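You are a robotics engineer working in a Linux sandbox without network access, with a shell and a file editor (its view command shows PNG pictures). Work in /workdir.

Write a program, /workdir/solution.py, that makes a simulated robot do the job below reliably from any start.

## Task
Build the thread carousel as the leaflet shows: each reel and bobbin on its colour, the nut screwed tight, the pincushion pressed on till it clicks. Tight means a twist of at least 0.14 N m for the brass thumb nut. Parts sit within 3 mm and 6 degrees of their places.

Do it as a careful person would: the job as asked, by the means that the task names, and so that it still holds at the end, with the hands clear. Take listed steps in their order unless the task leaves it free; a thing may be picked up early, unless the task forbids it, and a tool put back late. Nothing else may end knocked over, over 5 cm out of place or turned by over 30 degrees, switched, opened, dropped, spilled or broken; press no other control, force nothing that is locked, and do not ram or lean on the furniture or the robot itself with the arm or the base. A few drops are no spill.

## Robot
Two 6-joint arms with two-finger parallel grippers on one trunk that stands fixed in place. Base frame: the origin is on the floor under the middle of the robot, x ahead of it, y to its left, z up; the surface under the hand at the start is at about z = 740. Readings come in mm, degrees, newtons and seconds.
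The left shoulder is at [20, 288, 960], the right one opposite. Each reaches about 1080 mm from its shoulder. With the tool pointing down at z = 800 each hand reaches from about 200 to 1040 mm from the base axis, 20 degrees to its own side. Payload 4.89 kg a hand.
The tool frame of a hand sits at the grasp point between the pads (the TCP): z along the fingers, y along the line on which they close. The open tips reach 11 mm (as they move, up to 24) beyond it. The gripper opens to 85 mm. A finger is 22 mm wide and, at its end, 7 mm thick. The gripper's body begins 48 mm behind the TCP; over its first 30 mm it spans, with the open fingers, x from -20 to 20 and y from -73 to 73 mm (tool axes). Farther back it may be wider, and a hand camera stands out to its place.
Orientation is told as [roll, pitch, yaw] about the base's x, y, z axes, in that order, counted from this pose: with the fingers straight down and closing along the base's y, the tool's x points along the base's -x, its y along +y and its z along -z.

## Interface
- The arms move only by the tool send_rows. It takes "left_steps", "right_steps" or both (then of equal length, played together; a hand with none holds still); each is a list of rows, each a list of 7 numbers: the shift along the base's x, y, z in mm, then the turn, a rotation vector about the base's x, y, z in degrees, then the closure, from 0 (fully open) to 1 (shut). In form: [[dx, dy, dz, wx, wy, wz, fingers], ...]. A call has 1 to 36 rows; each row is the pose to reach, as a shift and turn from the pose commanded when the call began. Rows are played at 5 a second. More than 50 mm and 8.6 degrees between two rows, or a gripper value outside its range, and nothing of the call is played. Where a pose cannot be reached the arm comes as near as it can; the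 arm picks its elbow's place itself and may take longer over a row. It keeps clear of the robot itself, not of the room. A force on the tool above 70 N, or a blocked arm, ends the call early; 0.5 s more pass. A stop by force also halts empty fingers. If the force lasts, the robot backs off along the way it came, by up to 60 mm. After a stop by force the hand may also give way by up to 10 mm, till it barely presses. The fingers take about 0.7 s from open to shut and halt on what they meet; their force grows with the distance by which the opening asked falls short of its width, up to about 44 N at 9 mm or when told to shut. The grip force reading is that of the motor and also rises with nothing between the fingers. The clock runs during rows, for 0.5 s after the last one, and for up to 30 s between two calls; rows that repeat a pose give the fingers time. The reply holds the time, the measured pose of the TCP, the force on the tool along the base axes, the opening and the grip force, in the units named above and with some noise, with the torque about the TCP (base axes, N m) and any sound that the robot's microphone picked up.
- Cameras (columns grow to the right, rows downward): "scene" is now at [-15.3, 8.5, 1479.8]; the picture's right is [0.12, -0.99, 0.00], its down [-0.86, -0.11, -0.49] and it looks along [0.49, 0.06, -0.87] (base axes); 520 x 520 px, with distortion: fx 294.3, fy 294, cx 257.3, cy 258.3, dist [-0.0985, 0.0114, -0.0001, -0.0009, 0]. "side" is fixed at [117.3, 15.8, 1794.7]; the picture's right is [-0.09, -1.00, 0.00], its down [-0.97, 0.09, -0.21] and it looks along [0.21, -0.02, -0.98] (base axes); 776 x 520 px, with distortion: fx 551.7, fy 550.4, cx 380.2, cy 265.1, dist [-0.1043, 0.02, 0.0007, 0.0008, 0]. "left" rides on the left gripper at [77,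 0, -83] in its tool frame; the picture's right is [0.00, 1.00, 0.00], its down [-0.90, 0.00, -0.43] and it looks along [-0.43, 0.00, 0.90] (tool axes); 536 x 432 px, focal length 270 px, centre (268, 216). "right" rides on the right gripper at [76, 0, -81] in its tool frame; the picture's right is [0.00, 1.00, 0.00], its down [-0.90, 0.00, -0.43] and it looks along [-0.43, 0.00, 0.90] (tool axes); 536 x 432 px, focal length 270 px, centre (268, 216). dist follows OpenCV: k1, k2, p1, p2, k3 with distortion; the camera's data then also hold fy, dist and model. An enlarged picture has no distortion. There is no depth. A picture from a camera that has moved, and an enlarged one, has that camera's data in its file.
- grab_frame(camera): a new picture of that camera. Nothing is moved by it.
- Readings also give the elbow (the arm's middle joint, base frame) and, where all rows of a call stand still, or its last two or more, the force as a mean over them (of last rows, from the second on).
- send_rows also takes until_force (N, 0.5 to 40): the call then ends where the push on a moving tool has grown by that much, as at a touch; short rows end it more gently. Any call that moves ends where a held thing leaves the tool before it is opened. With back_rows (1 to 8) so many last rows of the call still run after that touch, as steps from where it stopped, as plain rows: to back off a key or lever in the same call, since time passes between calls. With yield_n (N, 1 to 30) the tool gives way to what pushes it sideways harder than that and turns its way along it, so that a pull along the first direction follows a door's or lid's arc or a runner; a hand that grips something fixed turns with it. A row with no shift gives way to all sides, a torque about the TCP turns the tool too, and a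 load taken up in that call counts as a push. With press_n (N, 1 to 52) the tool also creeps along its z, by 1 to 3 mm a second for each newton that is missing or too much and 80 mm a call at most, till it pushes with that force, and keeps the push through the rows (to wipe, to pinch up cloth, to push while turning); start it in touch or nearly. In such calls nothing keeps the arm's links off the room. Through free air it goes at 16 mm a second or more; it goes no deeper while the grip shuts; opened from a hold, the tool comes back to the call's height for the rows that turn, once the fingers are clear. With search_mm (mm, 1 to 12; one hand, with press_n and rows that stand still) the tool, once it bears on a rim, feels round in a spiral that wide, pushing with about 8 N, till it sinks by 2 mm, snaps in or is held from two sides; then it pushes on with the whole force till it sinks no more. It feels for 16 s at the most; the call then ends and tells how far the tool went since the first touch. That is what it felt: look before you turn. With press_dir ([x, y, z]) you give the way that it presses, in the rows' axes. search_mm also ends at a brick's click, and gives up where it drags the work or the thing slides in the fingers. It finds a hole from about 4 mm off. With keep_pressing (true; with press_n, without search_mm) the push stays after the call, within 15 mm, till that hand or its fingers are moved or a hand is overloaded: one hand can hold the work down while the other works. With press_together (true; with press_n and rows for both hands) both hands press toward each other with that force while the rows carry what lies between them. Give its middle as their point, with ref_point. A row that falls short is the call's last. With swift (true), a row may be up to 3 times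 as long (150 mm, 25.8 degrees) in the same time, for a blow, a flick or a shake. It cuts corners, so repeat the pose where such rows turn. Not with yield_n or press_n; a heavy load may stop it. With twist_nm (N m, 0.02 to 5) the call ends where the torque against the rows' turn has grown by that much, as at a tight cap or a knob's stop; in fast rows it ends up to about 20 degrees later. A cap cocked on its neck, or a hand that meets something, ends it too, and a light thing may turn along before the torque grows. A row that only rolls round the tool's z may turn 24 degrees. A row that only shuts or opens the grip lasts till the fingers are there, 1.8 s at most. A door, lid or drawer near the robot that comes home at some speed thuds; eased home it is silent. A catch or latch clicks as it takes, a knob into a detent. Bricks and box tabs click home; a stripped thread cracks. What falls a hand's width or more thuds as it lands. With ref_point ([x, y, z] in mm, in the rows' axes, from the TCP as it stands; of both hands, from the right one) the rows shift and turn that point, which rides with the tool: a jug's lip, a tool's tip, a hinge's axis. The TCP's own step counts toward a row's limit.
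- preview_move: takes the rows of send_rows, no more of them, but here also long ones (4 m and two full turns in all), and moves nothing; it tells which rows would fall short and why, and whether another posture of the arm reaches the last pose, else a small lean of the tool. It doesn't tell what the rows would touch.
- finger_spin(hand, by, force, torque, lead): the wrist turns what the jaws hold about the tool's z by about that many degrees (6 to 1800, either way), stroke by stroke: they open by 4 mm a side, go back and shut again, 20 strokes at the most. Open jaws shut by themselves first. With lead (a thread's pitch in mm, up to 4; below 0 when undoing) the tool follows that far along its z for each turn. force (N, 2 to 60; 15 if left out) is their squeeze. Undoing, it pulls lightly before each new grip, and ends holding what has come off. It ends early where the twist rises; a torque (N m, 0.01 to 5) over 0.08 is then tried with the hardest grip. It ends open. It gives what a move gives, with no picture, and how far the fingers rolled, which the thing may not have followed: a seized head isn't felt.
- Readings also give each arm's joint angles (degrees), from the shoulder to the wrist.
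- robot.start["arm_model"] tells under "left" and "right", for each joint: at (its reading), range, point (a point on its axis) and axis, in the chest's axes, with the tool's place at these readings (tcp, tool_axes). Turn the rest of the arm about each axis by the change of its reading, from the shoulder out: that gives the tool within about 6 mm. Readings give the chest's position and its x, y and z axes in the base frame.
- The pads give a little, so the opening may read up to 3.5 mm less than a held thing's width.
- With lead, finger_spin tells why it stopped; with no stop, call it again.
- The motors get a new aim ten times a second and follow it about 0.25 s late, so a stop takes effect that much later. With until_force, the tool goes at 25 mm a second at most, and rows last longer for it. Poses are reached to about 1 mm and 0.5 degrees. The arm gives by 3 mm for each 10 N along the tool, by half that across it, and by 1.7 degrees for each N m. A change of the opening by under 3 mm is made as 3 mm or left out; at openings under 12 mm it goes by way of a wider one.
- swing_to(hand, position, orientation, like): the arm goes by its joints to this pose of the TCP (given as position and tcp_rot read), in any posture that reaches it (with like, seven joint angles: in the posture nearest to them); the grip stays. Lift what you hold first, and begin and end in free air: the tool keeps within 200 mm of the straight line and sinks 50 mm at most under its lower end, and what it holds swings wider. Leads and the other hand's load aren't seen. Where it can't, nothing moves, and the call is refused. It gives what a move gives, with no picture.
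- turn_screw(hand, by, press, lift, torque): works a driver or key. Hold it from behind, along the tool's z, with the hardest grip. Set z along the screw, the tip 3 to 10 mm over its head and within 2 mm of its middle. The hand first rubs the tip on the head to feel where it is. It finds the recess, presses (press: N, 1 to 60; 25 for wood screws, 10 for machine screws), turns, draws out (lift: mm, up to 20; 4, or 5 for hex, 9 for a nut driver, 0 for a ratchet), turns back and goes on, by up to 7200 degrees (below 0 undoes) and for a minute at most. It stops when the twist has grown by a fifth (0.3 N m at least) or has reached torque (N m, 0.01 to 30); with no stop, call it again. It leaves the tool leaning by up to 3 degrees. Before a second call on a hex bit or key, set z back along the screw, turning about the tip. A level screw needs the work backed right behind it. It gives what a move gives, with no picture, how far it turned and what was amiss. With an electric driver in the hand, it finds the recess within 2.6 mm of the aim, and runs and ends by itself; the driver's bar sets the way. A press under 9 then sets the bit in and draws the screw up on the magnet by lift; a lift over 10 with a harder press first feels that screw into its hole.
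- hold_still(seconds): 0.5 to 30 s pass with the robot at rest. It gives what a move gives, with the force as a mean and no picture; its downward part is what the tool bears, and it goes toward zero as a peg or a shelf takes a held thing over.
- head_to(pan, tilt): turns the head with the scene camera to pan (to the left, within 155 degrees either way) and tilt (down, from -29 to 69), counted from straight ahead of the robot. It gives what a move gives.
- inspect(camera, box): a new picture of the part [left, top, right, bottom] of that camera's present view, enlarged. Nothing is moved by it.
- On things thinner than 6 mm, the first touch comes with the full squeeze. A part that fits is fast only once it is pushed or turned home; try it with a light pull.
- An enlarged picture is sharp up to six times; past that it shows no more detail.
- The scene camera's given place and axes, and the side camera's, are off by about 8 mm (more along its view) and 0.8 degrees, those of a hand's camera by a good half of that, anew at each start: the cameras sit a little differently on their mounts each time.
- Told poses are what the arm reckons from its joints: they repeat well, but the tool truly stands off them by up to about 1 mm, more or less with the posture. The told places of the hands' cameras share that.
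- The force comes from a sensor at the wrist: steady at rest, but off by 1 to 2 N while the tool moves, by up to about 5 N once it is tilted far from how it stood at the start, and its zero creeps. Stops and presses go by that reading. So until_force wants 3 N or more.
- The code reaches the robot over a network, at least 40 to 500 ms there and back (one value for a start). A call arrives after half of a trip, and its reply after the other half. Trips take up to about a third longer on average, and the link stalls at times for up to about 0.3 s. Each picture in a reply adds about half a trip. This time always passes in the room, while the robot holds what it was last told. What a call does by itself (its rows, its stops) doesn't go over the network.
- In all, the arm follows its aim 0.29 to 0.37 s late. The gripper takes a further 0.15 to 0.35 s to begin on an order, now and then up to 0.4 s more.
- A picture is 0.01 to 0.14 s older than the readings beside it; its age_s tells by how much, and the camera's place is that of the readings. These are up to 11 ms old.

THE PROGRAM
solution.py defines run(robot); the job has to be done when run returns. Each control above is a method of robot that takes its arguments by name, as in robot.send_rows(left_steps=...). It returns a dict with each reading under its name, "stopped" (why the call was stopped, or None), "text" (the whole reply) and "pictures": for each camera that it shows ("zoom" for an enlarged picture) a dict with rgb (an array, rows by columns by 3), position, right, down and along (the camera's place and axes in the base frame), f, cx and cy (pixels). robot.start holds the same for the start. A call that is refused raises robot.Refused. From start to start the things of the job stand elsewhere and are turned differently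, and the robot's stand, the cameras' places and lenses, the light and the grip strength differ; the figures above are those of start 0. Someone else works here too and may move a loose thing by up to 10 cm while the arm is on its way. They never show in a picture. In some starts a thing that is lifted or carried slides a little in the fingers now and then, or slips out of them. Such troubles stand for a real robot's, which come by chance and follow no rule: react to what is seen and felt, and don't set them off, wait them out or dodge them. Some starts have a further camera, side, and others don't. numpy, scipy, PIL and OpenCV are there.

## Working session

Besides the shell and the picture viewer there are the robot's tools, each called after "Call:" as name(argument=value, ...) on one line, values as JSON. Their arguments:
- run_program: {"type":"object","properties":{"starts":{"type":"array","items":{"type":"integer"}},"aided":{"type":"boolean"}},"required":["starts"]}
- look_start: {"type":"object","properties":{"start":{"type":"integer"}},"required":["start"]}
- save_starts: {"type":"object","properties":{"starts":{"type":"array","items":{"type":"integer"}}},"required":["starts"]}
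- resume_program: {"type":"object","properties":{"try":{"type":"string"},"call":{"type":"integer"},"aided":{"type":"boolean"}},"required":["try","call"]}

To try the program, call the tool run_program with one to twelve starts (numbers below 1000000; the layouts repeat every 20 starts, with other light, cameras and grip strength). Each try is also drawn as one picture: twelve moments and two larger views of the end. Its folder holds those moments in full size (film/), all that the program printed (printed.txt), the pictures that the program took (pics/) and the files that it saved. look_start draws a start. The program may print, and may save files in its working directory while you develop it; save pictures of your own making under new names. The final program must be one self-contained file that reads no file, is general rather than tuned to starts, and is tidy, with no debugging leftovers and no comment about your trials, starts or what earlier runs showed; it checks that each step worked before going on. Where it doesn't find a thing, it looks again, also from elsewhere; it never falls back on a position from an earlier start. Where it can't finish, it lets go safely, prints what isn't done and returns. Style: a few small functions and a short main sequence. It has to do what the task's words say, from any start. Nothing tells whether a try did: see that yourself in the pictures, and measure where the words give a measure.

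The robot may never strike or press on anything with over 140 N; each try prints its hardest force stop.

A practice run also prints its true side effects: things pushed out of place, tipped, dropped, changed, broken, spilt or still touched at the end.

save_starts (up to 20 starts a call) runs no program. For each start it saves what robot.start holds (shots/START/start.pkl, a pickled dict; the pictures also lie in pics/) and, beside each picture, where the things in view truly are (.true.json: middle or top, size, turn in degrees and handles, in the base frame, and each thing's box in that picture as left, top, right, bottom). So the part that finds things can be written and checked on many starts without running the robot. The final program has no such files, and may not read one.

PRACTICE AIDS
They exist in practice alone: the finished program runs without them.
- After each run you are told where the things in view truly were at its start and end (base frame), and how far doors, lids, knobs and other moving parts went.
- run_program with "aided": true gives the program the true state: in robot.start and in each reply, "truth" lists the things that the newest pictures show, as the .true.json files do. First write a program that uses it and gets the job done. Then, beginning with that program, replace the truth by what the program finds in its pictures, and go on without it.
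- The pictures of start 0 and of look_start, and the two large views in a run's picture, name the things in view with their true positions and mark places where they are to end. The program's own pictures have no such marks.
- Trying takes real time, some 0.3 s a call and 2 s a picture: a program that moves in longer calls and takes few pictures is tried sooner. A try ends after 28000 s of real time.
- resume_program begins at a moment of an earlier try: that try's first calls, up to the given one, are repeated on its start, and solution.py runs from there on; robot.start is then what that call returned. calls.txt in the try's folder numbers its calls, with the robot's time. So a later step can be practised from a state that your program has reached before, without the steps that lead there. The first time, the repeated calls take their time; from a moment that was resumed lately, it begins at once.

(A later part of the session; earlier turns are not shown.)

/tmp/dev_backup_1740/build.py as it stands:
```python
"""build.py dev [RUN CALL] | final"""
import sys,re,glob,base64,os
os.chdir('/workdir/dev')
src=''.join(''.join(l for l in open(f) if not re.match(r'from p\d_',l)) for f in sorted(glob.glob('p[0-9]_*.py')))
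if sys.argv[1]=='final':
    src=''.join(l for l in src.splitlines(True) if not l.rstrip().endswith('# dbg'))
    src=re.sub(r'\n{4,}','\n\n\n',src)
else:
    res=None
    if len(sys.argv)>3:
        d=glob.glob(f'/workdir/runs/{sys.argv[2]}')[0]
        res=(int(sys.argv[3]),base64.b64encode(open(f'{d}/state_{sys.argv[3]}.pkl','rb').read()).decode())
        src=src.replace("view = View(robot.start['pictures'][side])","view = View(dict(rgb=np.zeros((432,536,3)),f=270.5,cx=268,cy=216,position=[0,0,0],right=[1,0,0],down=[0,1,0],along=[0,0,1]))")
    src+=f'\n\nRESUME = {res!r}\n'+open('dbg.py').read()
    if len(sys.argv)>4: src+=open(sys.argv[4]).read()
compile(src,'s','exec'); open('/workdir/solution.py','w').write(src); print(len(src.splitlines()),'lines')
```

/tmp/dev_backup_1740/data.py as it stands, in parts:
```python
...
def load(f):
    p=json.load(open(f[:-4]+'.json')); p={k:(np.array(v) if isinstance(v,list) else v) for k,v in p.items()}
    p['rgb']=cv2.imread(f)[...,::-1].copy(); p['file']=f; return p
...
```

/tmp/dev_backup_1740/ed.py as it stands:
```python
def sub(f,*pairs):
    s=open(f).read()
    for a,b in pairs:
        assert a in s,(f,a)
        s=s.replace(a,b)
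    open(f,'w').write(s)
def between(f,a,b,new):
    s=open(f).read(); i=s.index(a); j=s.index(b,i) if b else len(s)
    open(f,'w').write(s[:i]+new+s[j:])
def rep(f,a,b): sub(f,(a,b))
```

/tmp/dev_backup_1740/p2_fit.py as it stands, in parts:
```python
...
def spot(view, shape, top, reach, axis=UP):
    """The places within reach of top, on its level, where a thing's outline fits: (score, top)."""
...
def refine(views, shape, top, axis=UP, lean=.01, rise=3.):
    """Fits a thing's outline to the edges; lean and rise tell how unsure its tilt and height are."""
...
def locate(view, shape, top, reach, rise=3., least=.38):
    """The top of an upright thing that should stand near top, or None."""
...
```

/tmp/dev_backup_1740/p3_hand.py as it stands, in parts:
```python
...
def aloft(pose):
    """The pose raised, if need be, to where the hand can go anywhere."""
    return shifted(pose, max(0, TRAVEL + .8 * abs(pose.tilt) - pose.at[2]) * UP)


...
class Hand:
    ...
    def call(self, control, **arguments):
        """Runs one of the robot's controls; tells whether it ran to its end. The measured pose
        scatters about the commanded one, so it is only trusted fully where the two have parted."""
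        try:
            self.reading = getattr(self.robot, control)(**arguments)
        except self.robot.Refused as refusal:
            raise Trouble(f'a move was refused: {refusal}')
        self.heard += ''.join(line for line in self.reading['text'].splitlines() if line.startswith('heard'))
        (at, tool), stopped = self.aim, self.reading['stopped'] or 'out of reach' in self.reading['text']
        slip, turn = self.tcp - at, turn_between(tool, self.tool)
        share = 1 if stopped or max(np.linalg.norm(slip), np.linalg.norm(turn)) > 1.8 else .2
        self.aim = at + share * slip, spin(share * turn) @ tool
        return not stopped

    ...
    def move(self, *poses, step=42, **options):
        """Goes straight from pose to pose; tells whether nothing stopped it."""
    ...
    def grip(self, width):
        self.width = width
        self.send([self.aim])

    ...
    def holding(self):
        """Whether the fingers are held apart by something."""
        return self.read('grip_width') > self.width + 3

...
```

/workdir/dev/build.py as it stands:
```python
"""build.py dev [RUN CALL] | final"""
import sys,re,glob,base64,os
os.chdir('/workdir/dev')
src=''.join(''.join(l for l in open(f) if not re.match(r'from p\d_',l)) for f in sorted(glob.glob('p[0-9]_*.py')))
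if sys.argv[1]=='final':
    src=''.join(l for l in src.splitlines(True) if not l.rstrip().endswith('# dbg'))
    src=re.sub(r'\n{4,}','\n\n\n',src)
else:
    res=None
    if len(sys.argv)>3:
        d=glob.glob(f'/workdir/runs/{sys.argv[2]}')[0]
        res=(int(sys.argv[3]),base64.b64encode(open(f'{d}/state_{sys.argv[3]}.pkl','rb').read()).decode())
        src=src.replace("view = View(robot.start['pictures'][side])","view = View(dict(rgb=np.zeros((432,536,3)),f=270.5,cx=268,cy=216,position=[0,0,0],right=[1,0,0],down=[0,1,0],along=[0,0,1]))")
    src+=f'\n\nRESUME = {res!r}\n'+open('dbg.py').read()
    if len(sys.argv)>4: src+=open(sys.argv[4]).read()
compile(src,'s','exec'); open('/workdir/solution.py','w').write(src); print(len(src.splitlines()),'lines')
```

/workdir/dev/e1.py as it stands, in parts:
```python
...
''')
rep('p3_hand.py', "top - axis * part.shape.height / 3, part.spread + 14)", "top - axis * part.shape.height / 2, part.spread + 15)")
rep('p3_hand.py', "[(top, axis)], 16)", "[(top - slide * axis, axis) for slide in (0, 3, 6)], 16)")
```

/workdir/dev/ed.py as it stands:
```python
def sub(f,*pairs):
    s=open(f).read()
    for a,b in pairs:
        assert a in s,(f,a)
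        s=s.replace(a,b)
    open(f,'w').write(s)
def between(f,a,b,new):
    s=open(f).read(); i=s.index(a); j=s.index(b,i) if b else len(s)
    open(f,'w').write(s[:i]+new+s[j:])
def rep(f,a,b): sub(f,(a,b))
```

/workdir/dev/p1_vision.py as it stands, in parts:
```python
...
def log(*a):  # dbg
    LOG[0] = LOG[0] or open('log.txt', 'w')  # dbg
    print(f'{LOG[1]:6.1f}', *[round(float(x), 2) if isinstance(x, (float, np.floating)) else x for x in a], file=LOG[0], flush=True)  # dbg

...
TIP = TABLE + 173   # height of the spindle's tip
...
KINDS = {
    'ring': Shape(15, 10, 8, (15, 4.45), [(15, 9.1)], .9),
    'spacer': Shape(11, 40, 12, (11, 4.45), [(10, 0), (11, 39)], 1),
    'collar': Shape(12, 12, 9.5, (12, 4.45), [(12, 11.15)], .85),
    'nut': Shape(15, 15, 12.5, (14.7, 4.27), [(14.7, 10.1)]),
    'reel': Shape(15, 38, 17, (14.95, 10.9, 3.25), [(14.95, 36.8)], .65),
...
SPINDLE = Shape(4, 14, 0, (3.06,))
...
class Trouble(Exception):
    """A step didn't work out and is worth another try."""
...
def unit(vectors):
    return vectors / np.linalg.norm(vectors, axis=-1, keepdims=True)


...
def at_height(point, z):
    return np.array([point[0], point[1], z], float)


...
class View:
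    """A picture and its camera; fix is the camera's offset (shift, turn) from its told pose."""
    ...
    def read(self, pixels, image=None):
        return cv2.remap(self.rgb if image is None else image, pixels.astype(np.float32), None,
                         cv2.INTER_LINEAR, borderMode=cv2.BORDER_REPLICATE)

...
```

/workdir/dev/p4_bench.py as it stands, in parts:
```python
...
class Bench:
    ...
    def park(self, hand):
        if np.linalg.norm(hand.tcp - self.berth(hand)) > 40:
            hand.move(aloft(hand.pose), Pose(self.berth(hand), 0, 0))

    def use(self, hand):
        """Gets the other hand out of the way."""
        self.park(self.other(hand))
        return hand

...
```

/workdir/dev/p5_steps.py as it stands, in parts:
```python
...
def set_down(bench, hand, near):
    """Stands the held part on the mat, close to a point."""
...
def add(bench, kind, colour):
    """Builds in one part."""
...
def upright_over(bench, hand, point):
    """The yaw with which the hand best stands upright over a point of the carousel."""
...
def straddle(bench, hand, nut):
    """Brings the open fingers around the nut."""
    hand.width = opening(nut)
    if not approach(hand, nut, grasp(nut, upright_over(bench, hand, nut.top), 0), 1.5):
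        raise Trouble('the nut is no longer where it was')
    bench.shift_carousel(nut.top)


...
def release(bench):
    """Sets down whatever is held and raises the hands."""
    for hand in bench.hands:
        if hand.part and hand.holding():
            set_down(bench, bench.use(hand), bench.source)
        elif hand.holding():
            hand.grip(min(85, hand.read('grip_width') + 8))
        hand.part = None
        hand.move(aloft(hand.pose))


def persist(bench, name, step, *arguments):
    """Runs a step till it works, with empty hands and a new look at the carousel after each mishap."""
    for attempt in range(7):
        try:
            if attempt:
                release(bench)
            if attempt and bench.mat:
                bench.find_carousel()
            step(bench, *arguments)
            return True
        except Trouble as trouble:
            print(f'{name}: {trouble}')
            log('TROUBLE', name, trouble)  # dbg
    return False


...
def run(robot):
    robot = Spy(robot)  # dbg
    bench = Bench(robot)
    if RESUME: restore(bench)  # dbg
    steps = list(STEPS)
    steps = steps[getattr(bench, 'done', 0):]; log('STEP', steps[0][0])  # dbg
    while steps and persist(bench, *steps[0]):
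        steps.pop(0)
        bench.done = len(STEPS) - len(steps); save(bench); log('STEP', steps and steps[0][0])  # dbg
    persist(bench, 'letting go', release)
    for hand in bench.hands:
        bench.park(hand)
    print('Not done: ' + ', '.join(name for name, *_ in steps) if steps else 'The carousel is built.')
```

View /tmp/nut72.png

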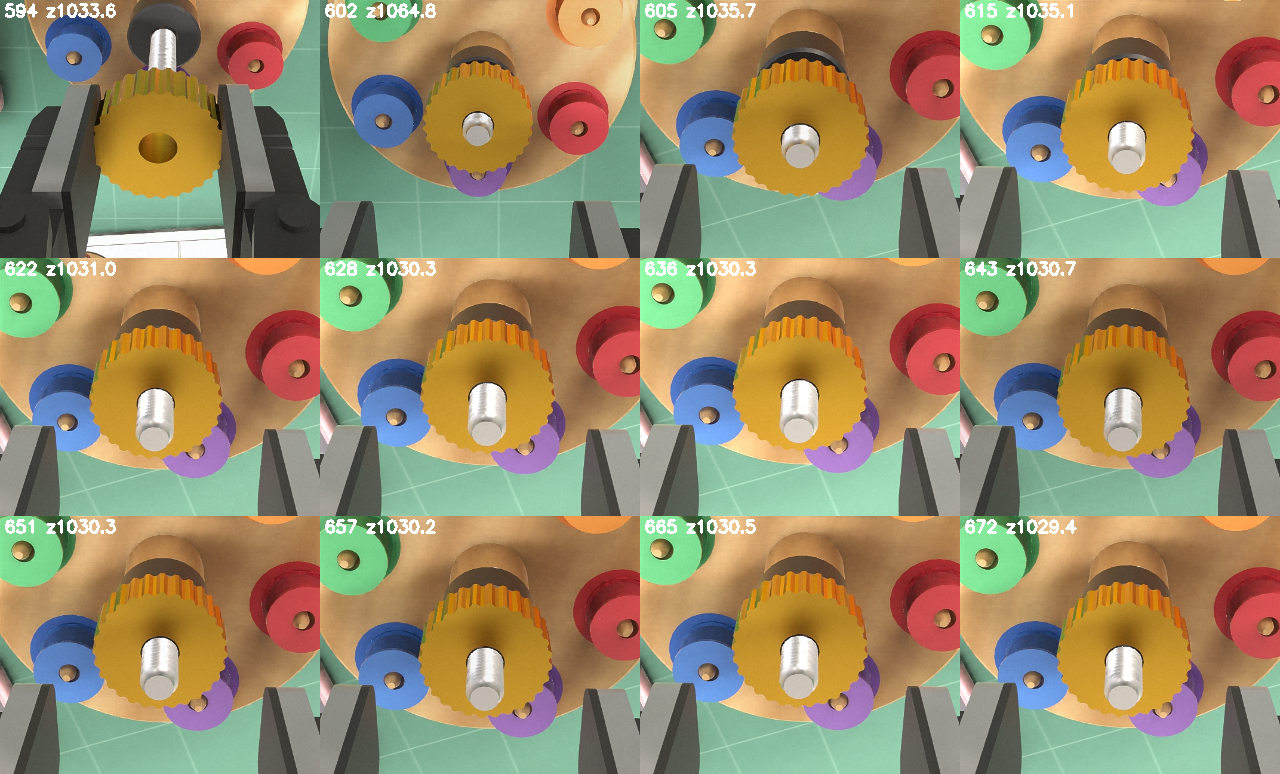

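```bash
cd /workdir/dev; cat data.py | head -40; cat > t31.py <<'E'
import glob,re,sys,pickle,cv2,numpy as np
import p1_vision, p2_fit
from p2_fit import *
p2_fit.log=lambda *a:None
rows=[]
for d in sorted(glob.glob('/workdir/runs/02[46]_start*')):
    L=open(d+'/log.txt').read().splitlines()
    i=[k for k,l in enumerate(L) if 'rose to the torque' in l][0]
    n=int([l for l in L[i:] if '   pic' in l][0].split()[-1])
    f=[l for l in L[i:] if '   fit' in l][0]
    top=np.array(re.search(r'\[(.*?)\]',f).group(1).split(),float)
    p=pickle.load(open(f'{d}/v/{n:04d}.pkl','rb')); p['rgb']=cv2.imread(f'{d}/v/{n:04d}.png')[...,::-1]
    v=View(p,p['fix'],p['told']); r=[]
    for stale in (0,3.6,8):
        for rise in (1.5,5,20):
            t=locate(v,KINDS['nut'],at_height(top,899+stale),6,rise,least=.3); r.append(np.nan if t is None else t[2]-899)
    t=locate(v,KINDS['nut'],at_height(top,902.6),6,1.5,least=.3)
    s=spot(v,SPINDLE,at_height(top,TIP),10)
    tip=refine([v],SPINDLE,s[0][1],rise=.1).top
    ray=unit(t-v.eye); k=(tip-v.eye)[:2]@ray[:2]/(ray[:2]@ray[:2]); r+= [s[0][0],(v.eye+k*ray)[2]-899]
    rows.append(r); print(d[-7:],np.array(r))
rows=np.array(rows); print('mean',np.nanmean(rows,0)); print('sd  ',np.nanstd(rows,0))
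E
python3 t31.py
```

```text
import cv2,glob,json,os,numpy as np
def load(f):
    p=json.load(open(f[:-4]+'.json')); p={k:(np.array(v) if isinstance(v,list) else v) for k,v in p.items()}
    p['rgb']=cv2.imread(f)[...,::-1].copy(); p['file']=f; return p
def pics(run,cam='*'):
    d=glob.glob(f'/workdir/runs/{run}')[0]
    return sorted(glob.glob(d+f'/pics/*_{cam}.png'),key=lambda f:int(os.path.basename(f).split('_')[0]))
def vload(run,n):
    import pickle; from p1_vision import View
    d=glob.glob(f'/workdir/runs/{run}')[0]; p=pickle.load(open(f'{d}/v/{n:04d}.pkl','rb')); p['rgb']=cv2.imread(f'{d}/v/{n:04d}.png')[...,::-1]
    v=View(p,p['fix'],p['told']); v.meta=p; return v
start40 [-0.18 -0.2  -0.19  2.72 -0.02 -0.18   nan   nan   nan  0.74  0.87]
start41 [0.26 0.36 0.32 3.69 0.28 0.35 7.89 7.83 7.85 0.7  0.96]
start42 [-0.5  -0.6  -0.62  3.63 -0.53 -0.63   nan   nan   nan  0.68  1.09]
start43 [-0.39 -0.49 -0.49  3.18 -0.39 -0.48   nan   nan   nan  0.72  0.89]
start44 [-0.31 -0.36 -0.36  3.72 -0.29 -0.35   nan   nan   nan  0.65  1.25]
start45 [-0.58 -0.69 -0.71  3.3  -0.39 -0.75  8.    7.63  7.6   0.66  0.94]
start46 [0.07 0.08 0.08 3.11 0.14 0.08 7.2  3.16 3.07 0.73 0.84]
start47 [-0.23 -0.28 -0.28  3.82 -0.2  -0.28  7.16 -0.   -0.26  0.71  1.07]
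start48 [-0.06 -0.09 -0.09  2.8   0.06 -0.09  7.38  0.17 -0.01  0.64  1.1 ]
start49 [0.15 0.17 0.17 3.67 0.2  0.17 7.14 4.6  0.18 0.7  0.87]
start50 [0.   0.   0.   3.04 0.06 0.01  nan  nan  nan 0.71 0.91]
start51 [-0.19 -0.23 -0.24  2.36 -0.15 -0.23  7.6  -0.04 -0.21  0.62  0.83]
start52 [0.27 0.32 0.33 2.88 0.39 0.22  nan  nan  nan 0.64 0.93]
start53 [-0.37 -0.46 -0.46  3.46 -0.37 -0.45   nan   nan   nan  0.68  1.11]
start54 [-0.32 -1.05 -1.06  3.18  0.19 -0.43  7.92  5.78  5.48  0.69  0.86]
start55 [0.02 0.06 0.06 3.49 0.22 0.07 7.51 4.02 0.1  0.71 0.91]
start56 [-0.27 -0.31 -0.31  3.56 -0.24 -0.31  7.46  0.   -0.28  0.63  1.12]
start57 [-0.41 -0.47 -0.49  3.28 -0.4  -0.48  7.44  7.3   7.29  0.63  1.2 ]
start58 [-0.5  -0.55 -0.56  3.51 -0.51 -0.56  8.33  8.69  8.46  0.69  1.08]
start59 [-0.68 -1.91 -1.95  3.42 -0.7  -1.92  7.81  5.35  3.84  0.66  1.17]
start60 [-0.24 -0.8  -0.82  3.36 -0.24 -0.34  7.95  3.54 -0.52  0.74  0.91]
start61 [-0.22 -0.3  -0.3   3.7  -0.17 -0.29  7.94  7.93  6.44  0.66  1.15]
start62 [-0.31 -0.49 -0.57  3.01 -0.26 -0.49  7.72  7.47  7.48  0.69  0.99]
start63 [-0.47 -0.55 -0.56  3.64 -0.49 -0.56   nan   nan   nan  0.72  1.18]
mean [-0.23 -0.37 -0.38  3.31 -0.16 -0.33  7.65  4.59  3.53  0.68  1.01]
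sd   [0.25 0.47 0.48 0.36 0.29 0.44 0.33 3.08 3.51 0.03 0.13]
```

```bash
cd /workdir/dev; cat > t32.py <<'E'
import glob,re,sys,pickle,cv2,numpy as np
import p1_vision, p2_fit
from p2_fit import *
p2_fit.log=lambda *a:None
out={}
for d in sorted(glob.glob('/workdir/runs/02[46]_start*')):
    L=open(d+'/log.txt').read().splitlines()
    i=[k for k,l in enumerate(L) if 'STEP tightening' in l][0]; j=[k for k,l in enumerate(L) if 'STEP the pincushion' in l][0]
    ns=[int(l.split()[-1]) for l in L[i:j] if '   pic' in l][:4]
    tops=[np.array(re.search(r'\[(.*?)\]',l).group(1).split(),float) for l in L[i:j] if '   fit' in l][:4]
    for q,(n,top) in enumerate(zip(ns,tops)):
        if q==2: continue
        p=pickle.load(open(f'{d}/v/{n:04d}.pkl','rb')); p['rgb']=cv2.imread(f'{d}/v/{n:04d}.png')[...,::-1]
        v=View(p,p['fix'],p['told']); z=(907,903.35,0,899)[q]
        for stale in (-3.6,0,3.6):
            for rise in (1.5,3,4,5):
                t=locate(v,KINDS['nut'],at_height(top,z+stale),6,rise,least=.3)
                out.setdefault((q,stale,rise),[]).append(np.nan if t is None else t[2]-z)
for k,r in sorted(out.items()):
    r=np.array(r); print(k,'mean %.2f sd %.2f min %.2f max %.2f nan %d'%(np.nanmean(r),np.nanstd(r),np.nanmin(r),np.nanmax(r),np.isnan(r).sum()))
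E
python3 t32.py
```

```text
(0, -3.6, 1.5) mean -3.29 sd 0.70 min -4.20 max -1.64 nan 0
(0, -3.6, 3) mean -1.14 sd 0.30 min -1.85 max -0.46 nan 0
(0, -3.6, 4) mean -1.03 sd 0.29 min -1.49 max -0.41 nan 0
(0, -3.6, 5) mean -0.98 sd 0.28 min -1.45 max -0.39 nan 0
(0, 0, 1.5) mean -0.59 sd 0.22 min -0.96 max -0.02 nan 0
(0, 0, 3) mean -0.78 sd 0.26 min -1.15 max -0.02 nan 0
(0, 0, 4) mean -0.83 sd 0.28 min -1.33 max -0.03 nan 0
(0, 0, 5) mean -0.84 sd 0.29 min -1.34 max -0.02 nan 0
(0, 3.6, 1.5) mean 3.49 sd 0.43 min 2.77 max 4.49 nan 0
(0, 3.6, 3) mean 1.01 sd 1.68 min -0.75 max 4.39 nan 0
(0, 3.6, 4) mean 0.29 sd 1.73 min -1.05 max 4.31 nan 0
(0, 3.6, 5) mean 0.12 sd 1.80 min -1.11 max 4.42 nan 0
(1, -3.6, 1.5) mean -3.37 sd 0.47 min -4.36 max -2.45 nan 0
(1, -3.6, 3) mean -1.55 sd 0.52 min -2.78 max -0.78 nan 0
(1, -3.6, 4) mean -1.25 sd 0.59 min -2.74 max -0.37 nan 0
(1, -3.6, 5) mean -1.16 sd 0.57 min -2.73 max -0.17 nan 0
(1, 0, 1.5) mean -0.61 sd 0.20 min -1.09 max -0.10 nan 0
(1, 0, 3) mean -0.78 sd 0.26 min -1.21 max -0.11 nan 0
(1, 0, 4) mean -0.83 sd 0.29 min -1.41 max -0.11 nan 0
(1, 0, 5) mean -0.84 sd 0.30 min -1.55 max -0.12 nan 0
(1, 3.6, 1.5) mean 3.28 sd 0.34 min 2.61 max 3.87 nan 0
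(1, 3.6, 3) mean -0.30 sd 0.55 min -1.07 max 1.69 nan 0
(1, 3.6, 4) mean -0.60 sd 0.31 min -1.16 max 0.18 nan 0
(1, 3.6, 5) mean -0.73 sd 0.27 min -1.19 max 0.05 nan 0
(3, -3.6, 1.5) mean -3.51 sd 0.48 min -4.54 max -2.35 nan 0
(3, -3.6, 3) mean -0.84 sd 0.55 min -2.15 max 0.01 nan 0
(3, -3.6, 4) mean -0.59 sd 0.49 min -2.01 max 0.16 nan 0
(3, -3.6, 5) mean -0.48 sd 0.45 min -1.97 max 0.17 nan 0
(3, 0, 1.5) mean -0.23 sd 0.25 min -0.68 max 0.27 nan 0
(3, 0, 3) mean -0.27 sd 0.30 min -0.97 max 0.32 nan 0
(3, 0, 4) mean -0.37 sd 0.46 min -1.85 max 0.33 nan 0
(3, 0, 5) mean -0.37 sd 0.47 min -1.91 max 0.36 nan 0
(3, 3.6, 1.5) mean 3.31 sd 0.36 min 2.36 max 3.82 nan 0
(3, 3.6, 3) mean 0.17 sd 0.33 min -0.43 max 0.93 nan 0
(3, 3.6, 4) mean -0.09 sd 0.30 min -0.64 max 0.38 nan 0
(3, 3.6, 5) mean -0.16 sd 0.29 min -0.70 max 0.39 nan 0
```

```bash
cd /workdir/dev; python3 - <<'E'
from ed import rep
rep('p3_hand.py','''        try:
            self.reading = getattr(self.robot, control)(**arguments)
        except self.robot.Refused as refusal:
            raise Trouble(f'a move was refused: {refusal}')
''','''        self.reading = getattr(self.robot, control)(**arguments)
''')
f='p5_steps.py'
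rep(f,"upright_over(bench, hand, nut.top), 0), 1.5):","upright_over(bench, hand, nut.top), 0), 3):")
rep(f,'''    """Sets down whatever is held and raises the hands."""
    for hand in bench.hands:
        if hand.part and hand.holding():
            set_down(bench, bench.use(hand), bench.source)
        elif hand.holding():
            hand.grip(min(85, hand.read('grip_width') + 8))
        hand.part = None
        hand.move(aloft(hand.pose))
''','''    """Reads anew where the hands are, sets down or lets go of whatever they hold, and raises them."""
    for hand in bench.hands:
        hand.call('hold_still', seconds=.5)
        if hand.part and hand.holding():
            set_down(bench, bench.use(hand), bench.source)
        elif abs(hand.read('grip_width') - hand.width) > 3:
            hand.grip(min(85, hand.read('grip_width') + 8))
        hand.part = None
        hand.move(aloft(hand.pose))


def withdraw(bench):
    release(bench)
    for hand in bench.hands:
        bench.park(hand)
''')
rep(f,"        except Trouble as trouble:\n","        except (Trouble, bench.robot.Refused) as trouble:\n")
rep(f,'''    persist(bench, 'letting go', release)
    for hand in bench.hands:
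        bench.park(hand)
''','''    persist(bench, 'letting go', withdraw)
''')
E
cat > x8.py <<'E'

_get = Spy.__getattr__
def _broken(s, name):
    f = _get(s, name)
    def g(**kw):
        r = f(**kw)
        key = name if name == 'finger_spin' else 'press' if kw.get('press_n') == 3.5 else None
        if key and key not in s.__dict__.setdefault('broke', set()):
            s.broke.add(key); raise s.Refused('test: broken off')
        return r
    return g
Spy.__getattr__ = _broken
E
grep -B1 "STEP tightening" ../runs/026_start52/log.txt; grep -n "SAVE" ../runs/026_start52/log.txt | tail -5
```

```text
1083.7 SAVE 568
1083.7 STEP tightening the nut
1114:1032.0 SAVE 540
1168:1083.7 SAVE 568
1208:1290.3 SAVE 599
1264:1342.4 SAVE 627
1277:1360.4 SAVE 635
```

```bash
cd /workdir; python3 dev/build.py dev '026_start52' 568 x8.py
```

```text
1508 lines
```

Call:
resume_program(try="026_start52", call=568)

```text
start 52: the program ran to its end; ended at 1419 s after 100 calls; force stops 0; side effects: none; picture: runs/028_start52/film.png
truly, at the start (base frame, mm): carousel foot middle [449.0, 121.0, 826.0], turned -101.0 degrees; white bearing ring middle [327.0, 297.0, 750.0], turned -90.0 degrees; large turntable middle [501.0, 427.0, 763.0], turned -90.0 degrees; long brown spacer middle [632.0, 305.0, 760.0], turned 104.0 degrees; white bearing ring middle [469.0, 290.0, 750.0], turned 173.0 degrees; small turntable middle [337.0, 445.0, 758.0], turned 147.0 degrees; black collar middle [578.0, 324.0, 751.0], turned 0.0 degrees; red cotton reel middle [556.0, -64.0, 764.0], turned -43.0 degrees; red plastic bobbin middle [319.0, -271.0, 746.0], turned -31.0 degrees; orange cotton reel middle [461.0, -90.0, 764.0], turned 34.0 degrees; orange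 plastic bobbin middle [358.0, -148.0, 751.0], turned -27.0 degrees; yellow cotton reel middle [519.0, -210.0, 764.0], turned -95.0 degrees; yellow plastic bobbin middle [301.0, -20.0, 751.0], turned -89.0 degrees; green cotton reel middle [408.0, -156.0, 764.0], turned 34.0 degrees; green plastic bobbin middle [385.0, -54.0, 751.0], turned 60.0 degrees; blue cotton reel middle [618.0, -161.0, 759.0], turned -50.0 degrees
truly, at the end (base frame, mm): carousel foot middle [450.0, 122.0, 826.0], turned -102.0 degrees; white bearing ring middle [449.0, 122.0, 763.0], turned -90.0 degrees; large turntable middle [449.0, 121.0, 786.0], turned -90.0 degrees; long brown spacer middle [450.0, 122.0, 816.0], turned 105.0 degrees; white bearing ring middle [449.0, 121.0, 841.0], turned 172.0 degrees; small turntable middle [450.0, 122.0, 859.0], turned 148.0 degrees; black collar middle [450.0, 122.0, 878.0], turned -1.0 degrees; red cotton reel middle [398.0, 121.0, 795.0], turned 16.0 degrees; red plastic bobbin middle [470.0, 156.0, 860.0], turned -31.0 degrees; orange cotton reel middle [423.0, 77.0, 795.0], turned 13.0 degrees; orange plastic bobbin middle [431.0, 158.0, 860.0], turned 33.0 degrees; yellow cotton reel middle [476.0, 76.0, 795.0], turned -15.0 degrees; yellow plastic bobbin middle [410.0, 124.0, 860.0], turned -99.0 degrees; green cotton reel middle [502.0, 121.0, 795.0], turned 94.0 degrees; green plastic bobbin middle [429.0, 90.0, 860.0], turned 20.0 degrees; blue cotton reel middle [476.0, 167.0, 795.0], turned 9.0 degrees
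tightening the nut: test: broken off
tightening the nut: test: broken off
The nut holds a twist of 0.22 N m.
The carousel is built.
```

```bash
cd /workdir; grep -E "TROUBLE|TEXT|   fit|STEP|twist|press|STOP" runs/028_start52/log.txt | cut -c1-170; grep -A4 TROUBLE runs/028_start52/log.txt | cut -c1-170; python3 dev/build.py final; cp solution.py dev/final_b.txt; diff dev/final_a.txt solution.py; md5sum solution.py
```

```text
   0.0 STEP tightening the nut
1091.7    fit [450.43 121.4  906.33] [ 0.96  0.1  -0.67] 0.49
1163.1 TEXT 574 finger_spin ['fingers rolled: 1050.0', 'strokes: 7']
1163.1 TROUBLE tightening the nut test: broken off
1176.9    fit [450.39 121.59 902.96] [ 0.1  -0.47 -3.37] 0.48
1249.2 TEXT 586 finger_spin ['fingers rolled: 1050.0', 'strokes: 7']
1257.7    fit [450.21 121.51 899.21] [-1.25  0.29 -0.11] 0.52
1277.1 TEXT 593 finger_spin ['fingers rolled: 38.0', 'strokes: 2', 'stopped: the twist at the wrist rose to the torque asked for']
1281.2    fit [450.31 121.71 898.76] [ 0.29  0.28 -0.32] 0.52
1289.3 TROUBLE tightening the nut test: broken off
1300.3    fit [450.31 121.58 898.97] [ 0.27 -0.85  0.21] 0.54
1318.0 TEXT 612 finger_spin ['fingers rolled: 1.0', 'strokes: 2', 'stopped: the twist at the wrist rose to the torque asked for']
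1321.6    fit [450.61 121.57 898.79] [-0.08  0.65 -0.21] 0.49
1331.3    twist 3.5 0.14 [450.2 121.7 909.9] [-0.8  0.1  3. ] 28.2 29.5
1333.0    twist 3.5 0.19 [450.2 121.7 909.9] [0.2 0.2 3.3] 29.1 29.5
1334.7    twist 3.5 0.17 [450.2 121.7 909.9] [-0.8  0.1  3.6] 28.4 29.5
1336.4    twist 3.5 0.2 [450.2 121.6 909.9] [-0.2  0.2  3.7] 29.1 29.5
1338.1    twist 3.5 0.16 [450.2 121.6 909.7] [ 0.2 -0.3  3.3] 28.2 29.5
1339.8    twist 3.5 0.18 [450.2 121.5 909.6] [ 0.3 -0.2  3.8] 28.3 29.3
1341.5    twist 3.5 0.22 [450.2 121.5 909.5] [-0.5  0.   4.1] 28.2 29.3
1344.3 STEP the pincushion
1352.5    fit [ 524.7  -138.05  773.54] [0.05 0.36 0.02] 0.63
1363.0    fit [ 524.07 -138.    773.56] [-0.64  0.05  0.02] 0.81
1389.9   move right [449.89 122.06 928.64] 0.0 0.67 err [-0.19  0.44  7.66] [ 0.   -0.17 -0.1 ] F [ 0.1 -0.1 -0.3] w 44.4 STOP
1394.4    fit [449.85 122.32 932.16] [-0.14  0.36  3.16] 0.79
1394.4 STEP pressing the pincushion home
1402.0    fit [450.67 121.99 929.01] [0.68 0.03 0.01] 0.73
1407.9   move left [450.67 121.99 954.01] -20.0 0 err [-0.17  0.01  9.99] [0.1 0.  0.1] F [0.1 0.  1.3] w 0.0 STOP
1410.8 TEXT 663 send_rows ['heard: snap']
1410.8    press 28 [ 0.03 -0.29  0.49] [-4.9  3.2 27.7] heard: snap
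1412.1 STEP []
1163.1 TROUBLE tightening the nut test: broken off
1167.3   move left [449.7  121.9  980.48] -169.5 -0.6 err [ 0.2  -0.5  -0.28] [0.1 0.4 0. ] F [0.  0.  0.4] w 52.3 
1168.5    choose left 0.01 55.47 [371.34 106.61 980.  ] -170.0 0
1170.1   move left [371.34 106.61 980.  ] -170.0 0 err [ 0.06  0.49 -0.3 ] [0.1 0.2 0.1] F [0.2 0.6 0.7] w 52.3 
1170.1    pic 580
--
1289.3 TROUBLE tightening the nut test: broken off
1294.0   move left [450.19 121.75 980.05] -19.82 -0.06 err [ 0.21 -0.25 -0.35] [ 0.   -0.14  0.12] F [-0.1  0.2  0.5] w 37.2 
1295.2    choose left 0.0 58.43 [526.21  94.98 980.  ] -20.0 0
1296.8   move left [526.21  94.98 980.  ] -20.0 0 err [ 0.29  0.22 -0.8 ] [ 0.   0.3 -0.3] F [-0.7  0.2  0.5] w 37.2 
1296.8    pic 606
1412 lines
615,618c615
<         try:
<             self.reading = getattr(self.robot, control)(**arguments)
<         except self.robot.Refused as refusal:
<             raise Trouble(f'a move was refused: {refusal}')
---
>         self.reading = getattr(self.robot, control)(**arguments)
1301c1298
<     if not approach(hand, nut, grasp(nut, upright_over(bench, hand, nut.top), 0), 1.5):
---
>     if not approach(hand, nut, grasp(nut, upright_over(bench, hand, nut.top), 0), 3):
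1366c1363
<     """Sets down whatever is held and raises the hands."""
---
>     """Reads anew where the hands are, sets down or lets go of whatever they hold, and raises them."""
1367a1365
>         hand.call('hold_still', seconds=.5)
1370c1368
<         elif hand.holding():
---
>         elif abs(hand.read('grip_width') - hand.width) > 3:
1375a1374,1379
> def withdraw(bench):
>     release(bench)
>     for hand in bench.hands:
>         bench.park(hand)
> 
> 
1386c1390
<         except Trouble as trouble:
---
>         except (Trouble, bench.robot.Refused) as trouble:
1407,1409c1411
<     persist(bench, 'letting go', release)
<     for hand in bench.hands:
<         bench.park(hand)
---
>     persist(bench, 'letting go', withdraw)
8ca296e07c4da1b5d231e1ea8787a85c  solution.py
```

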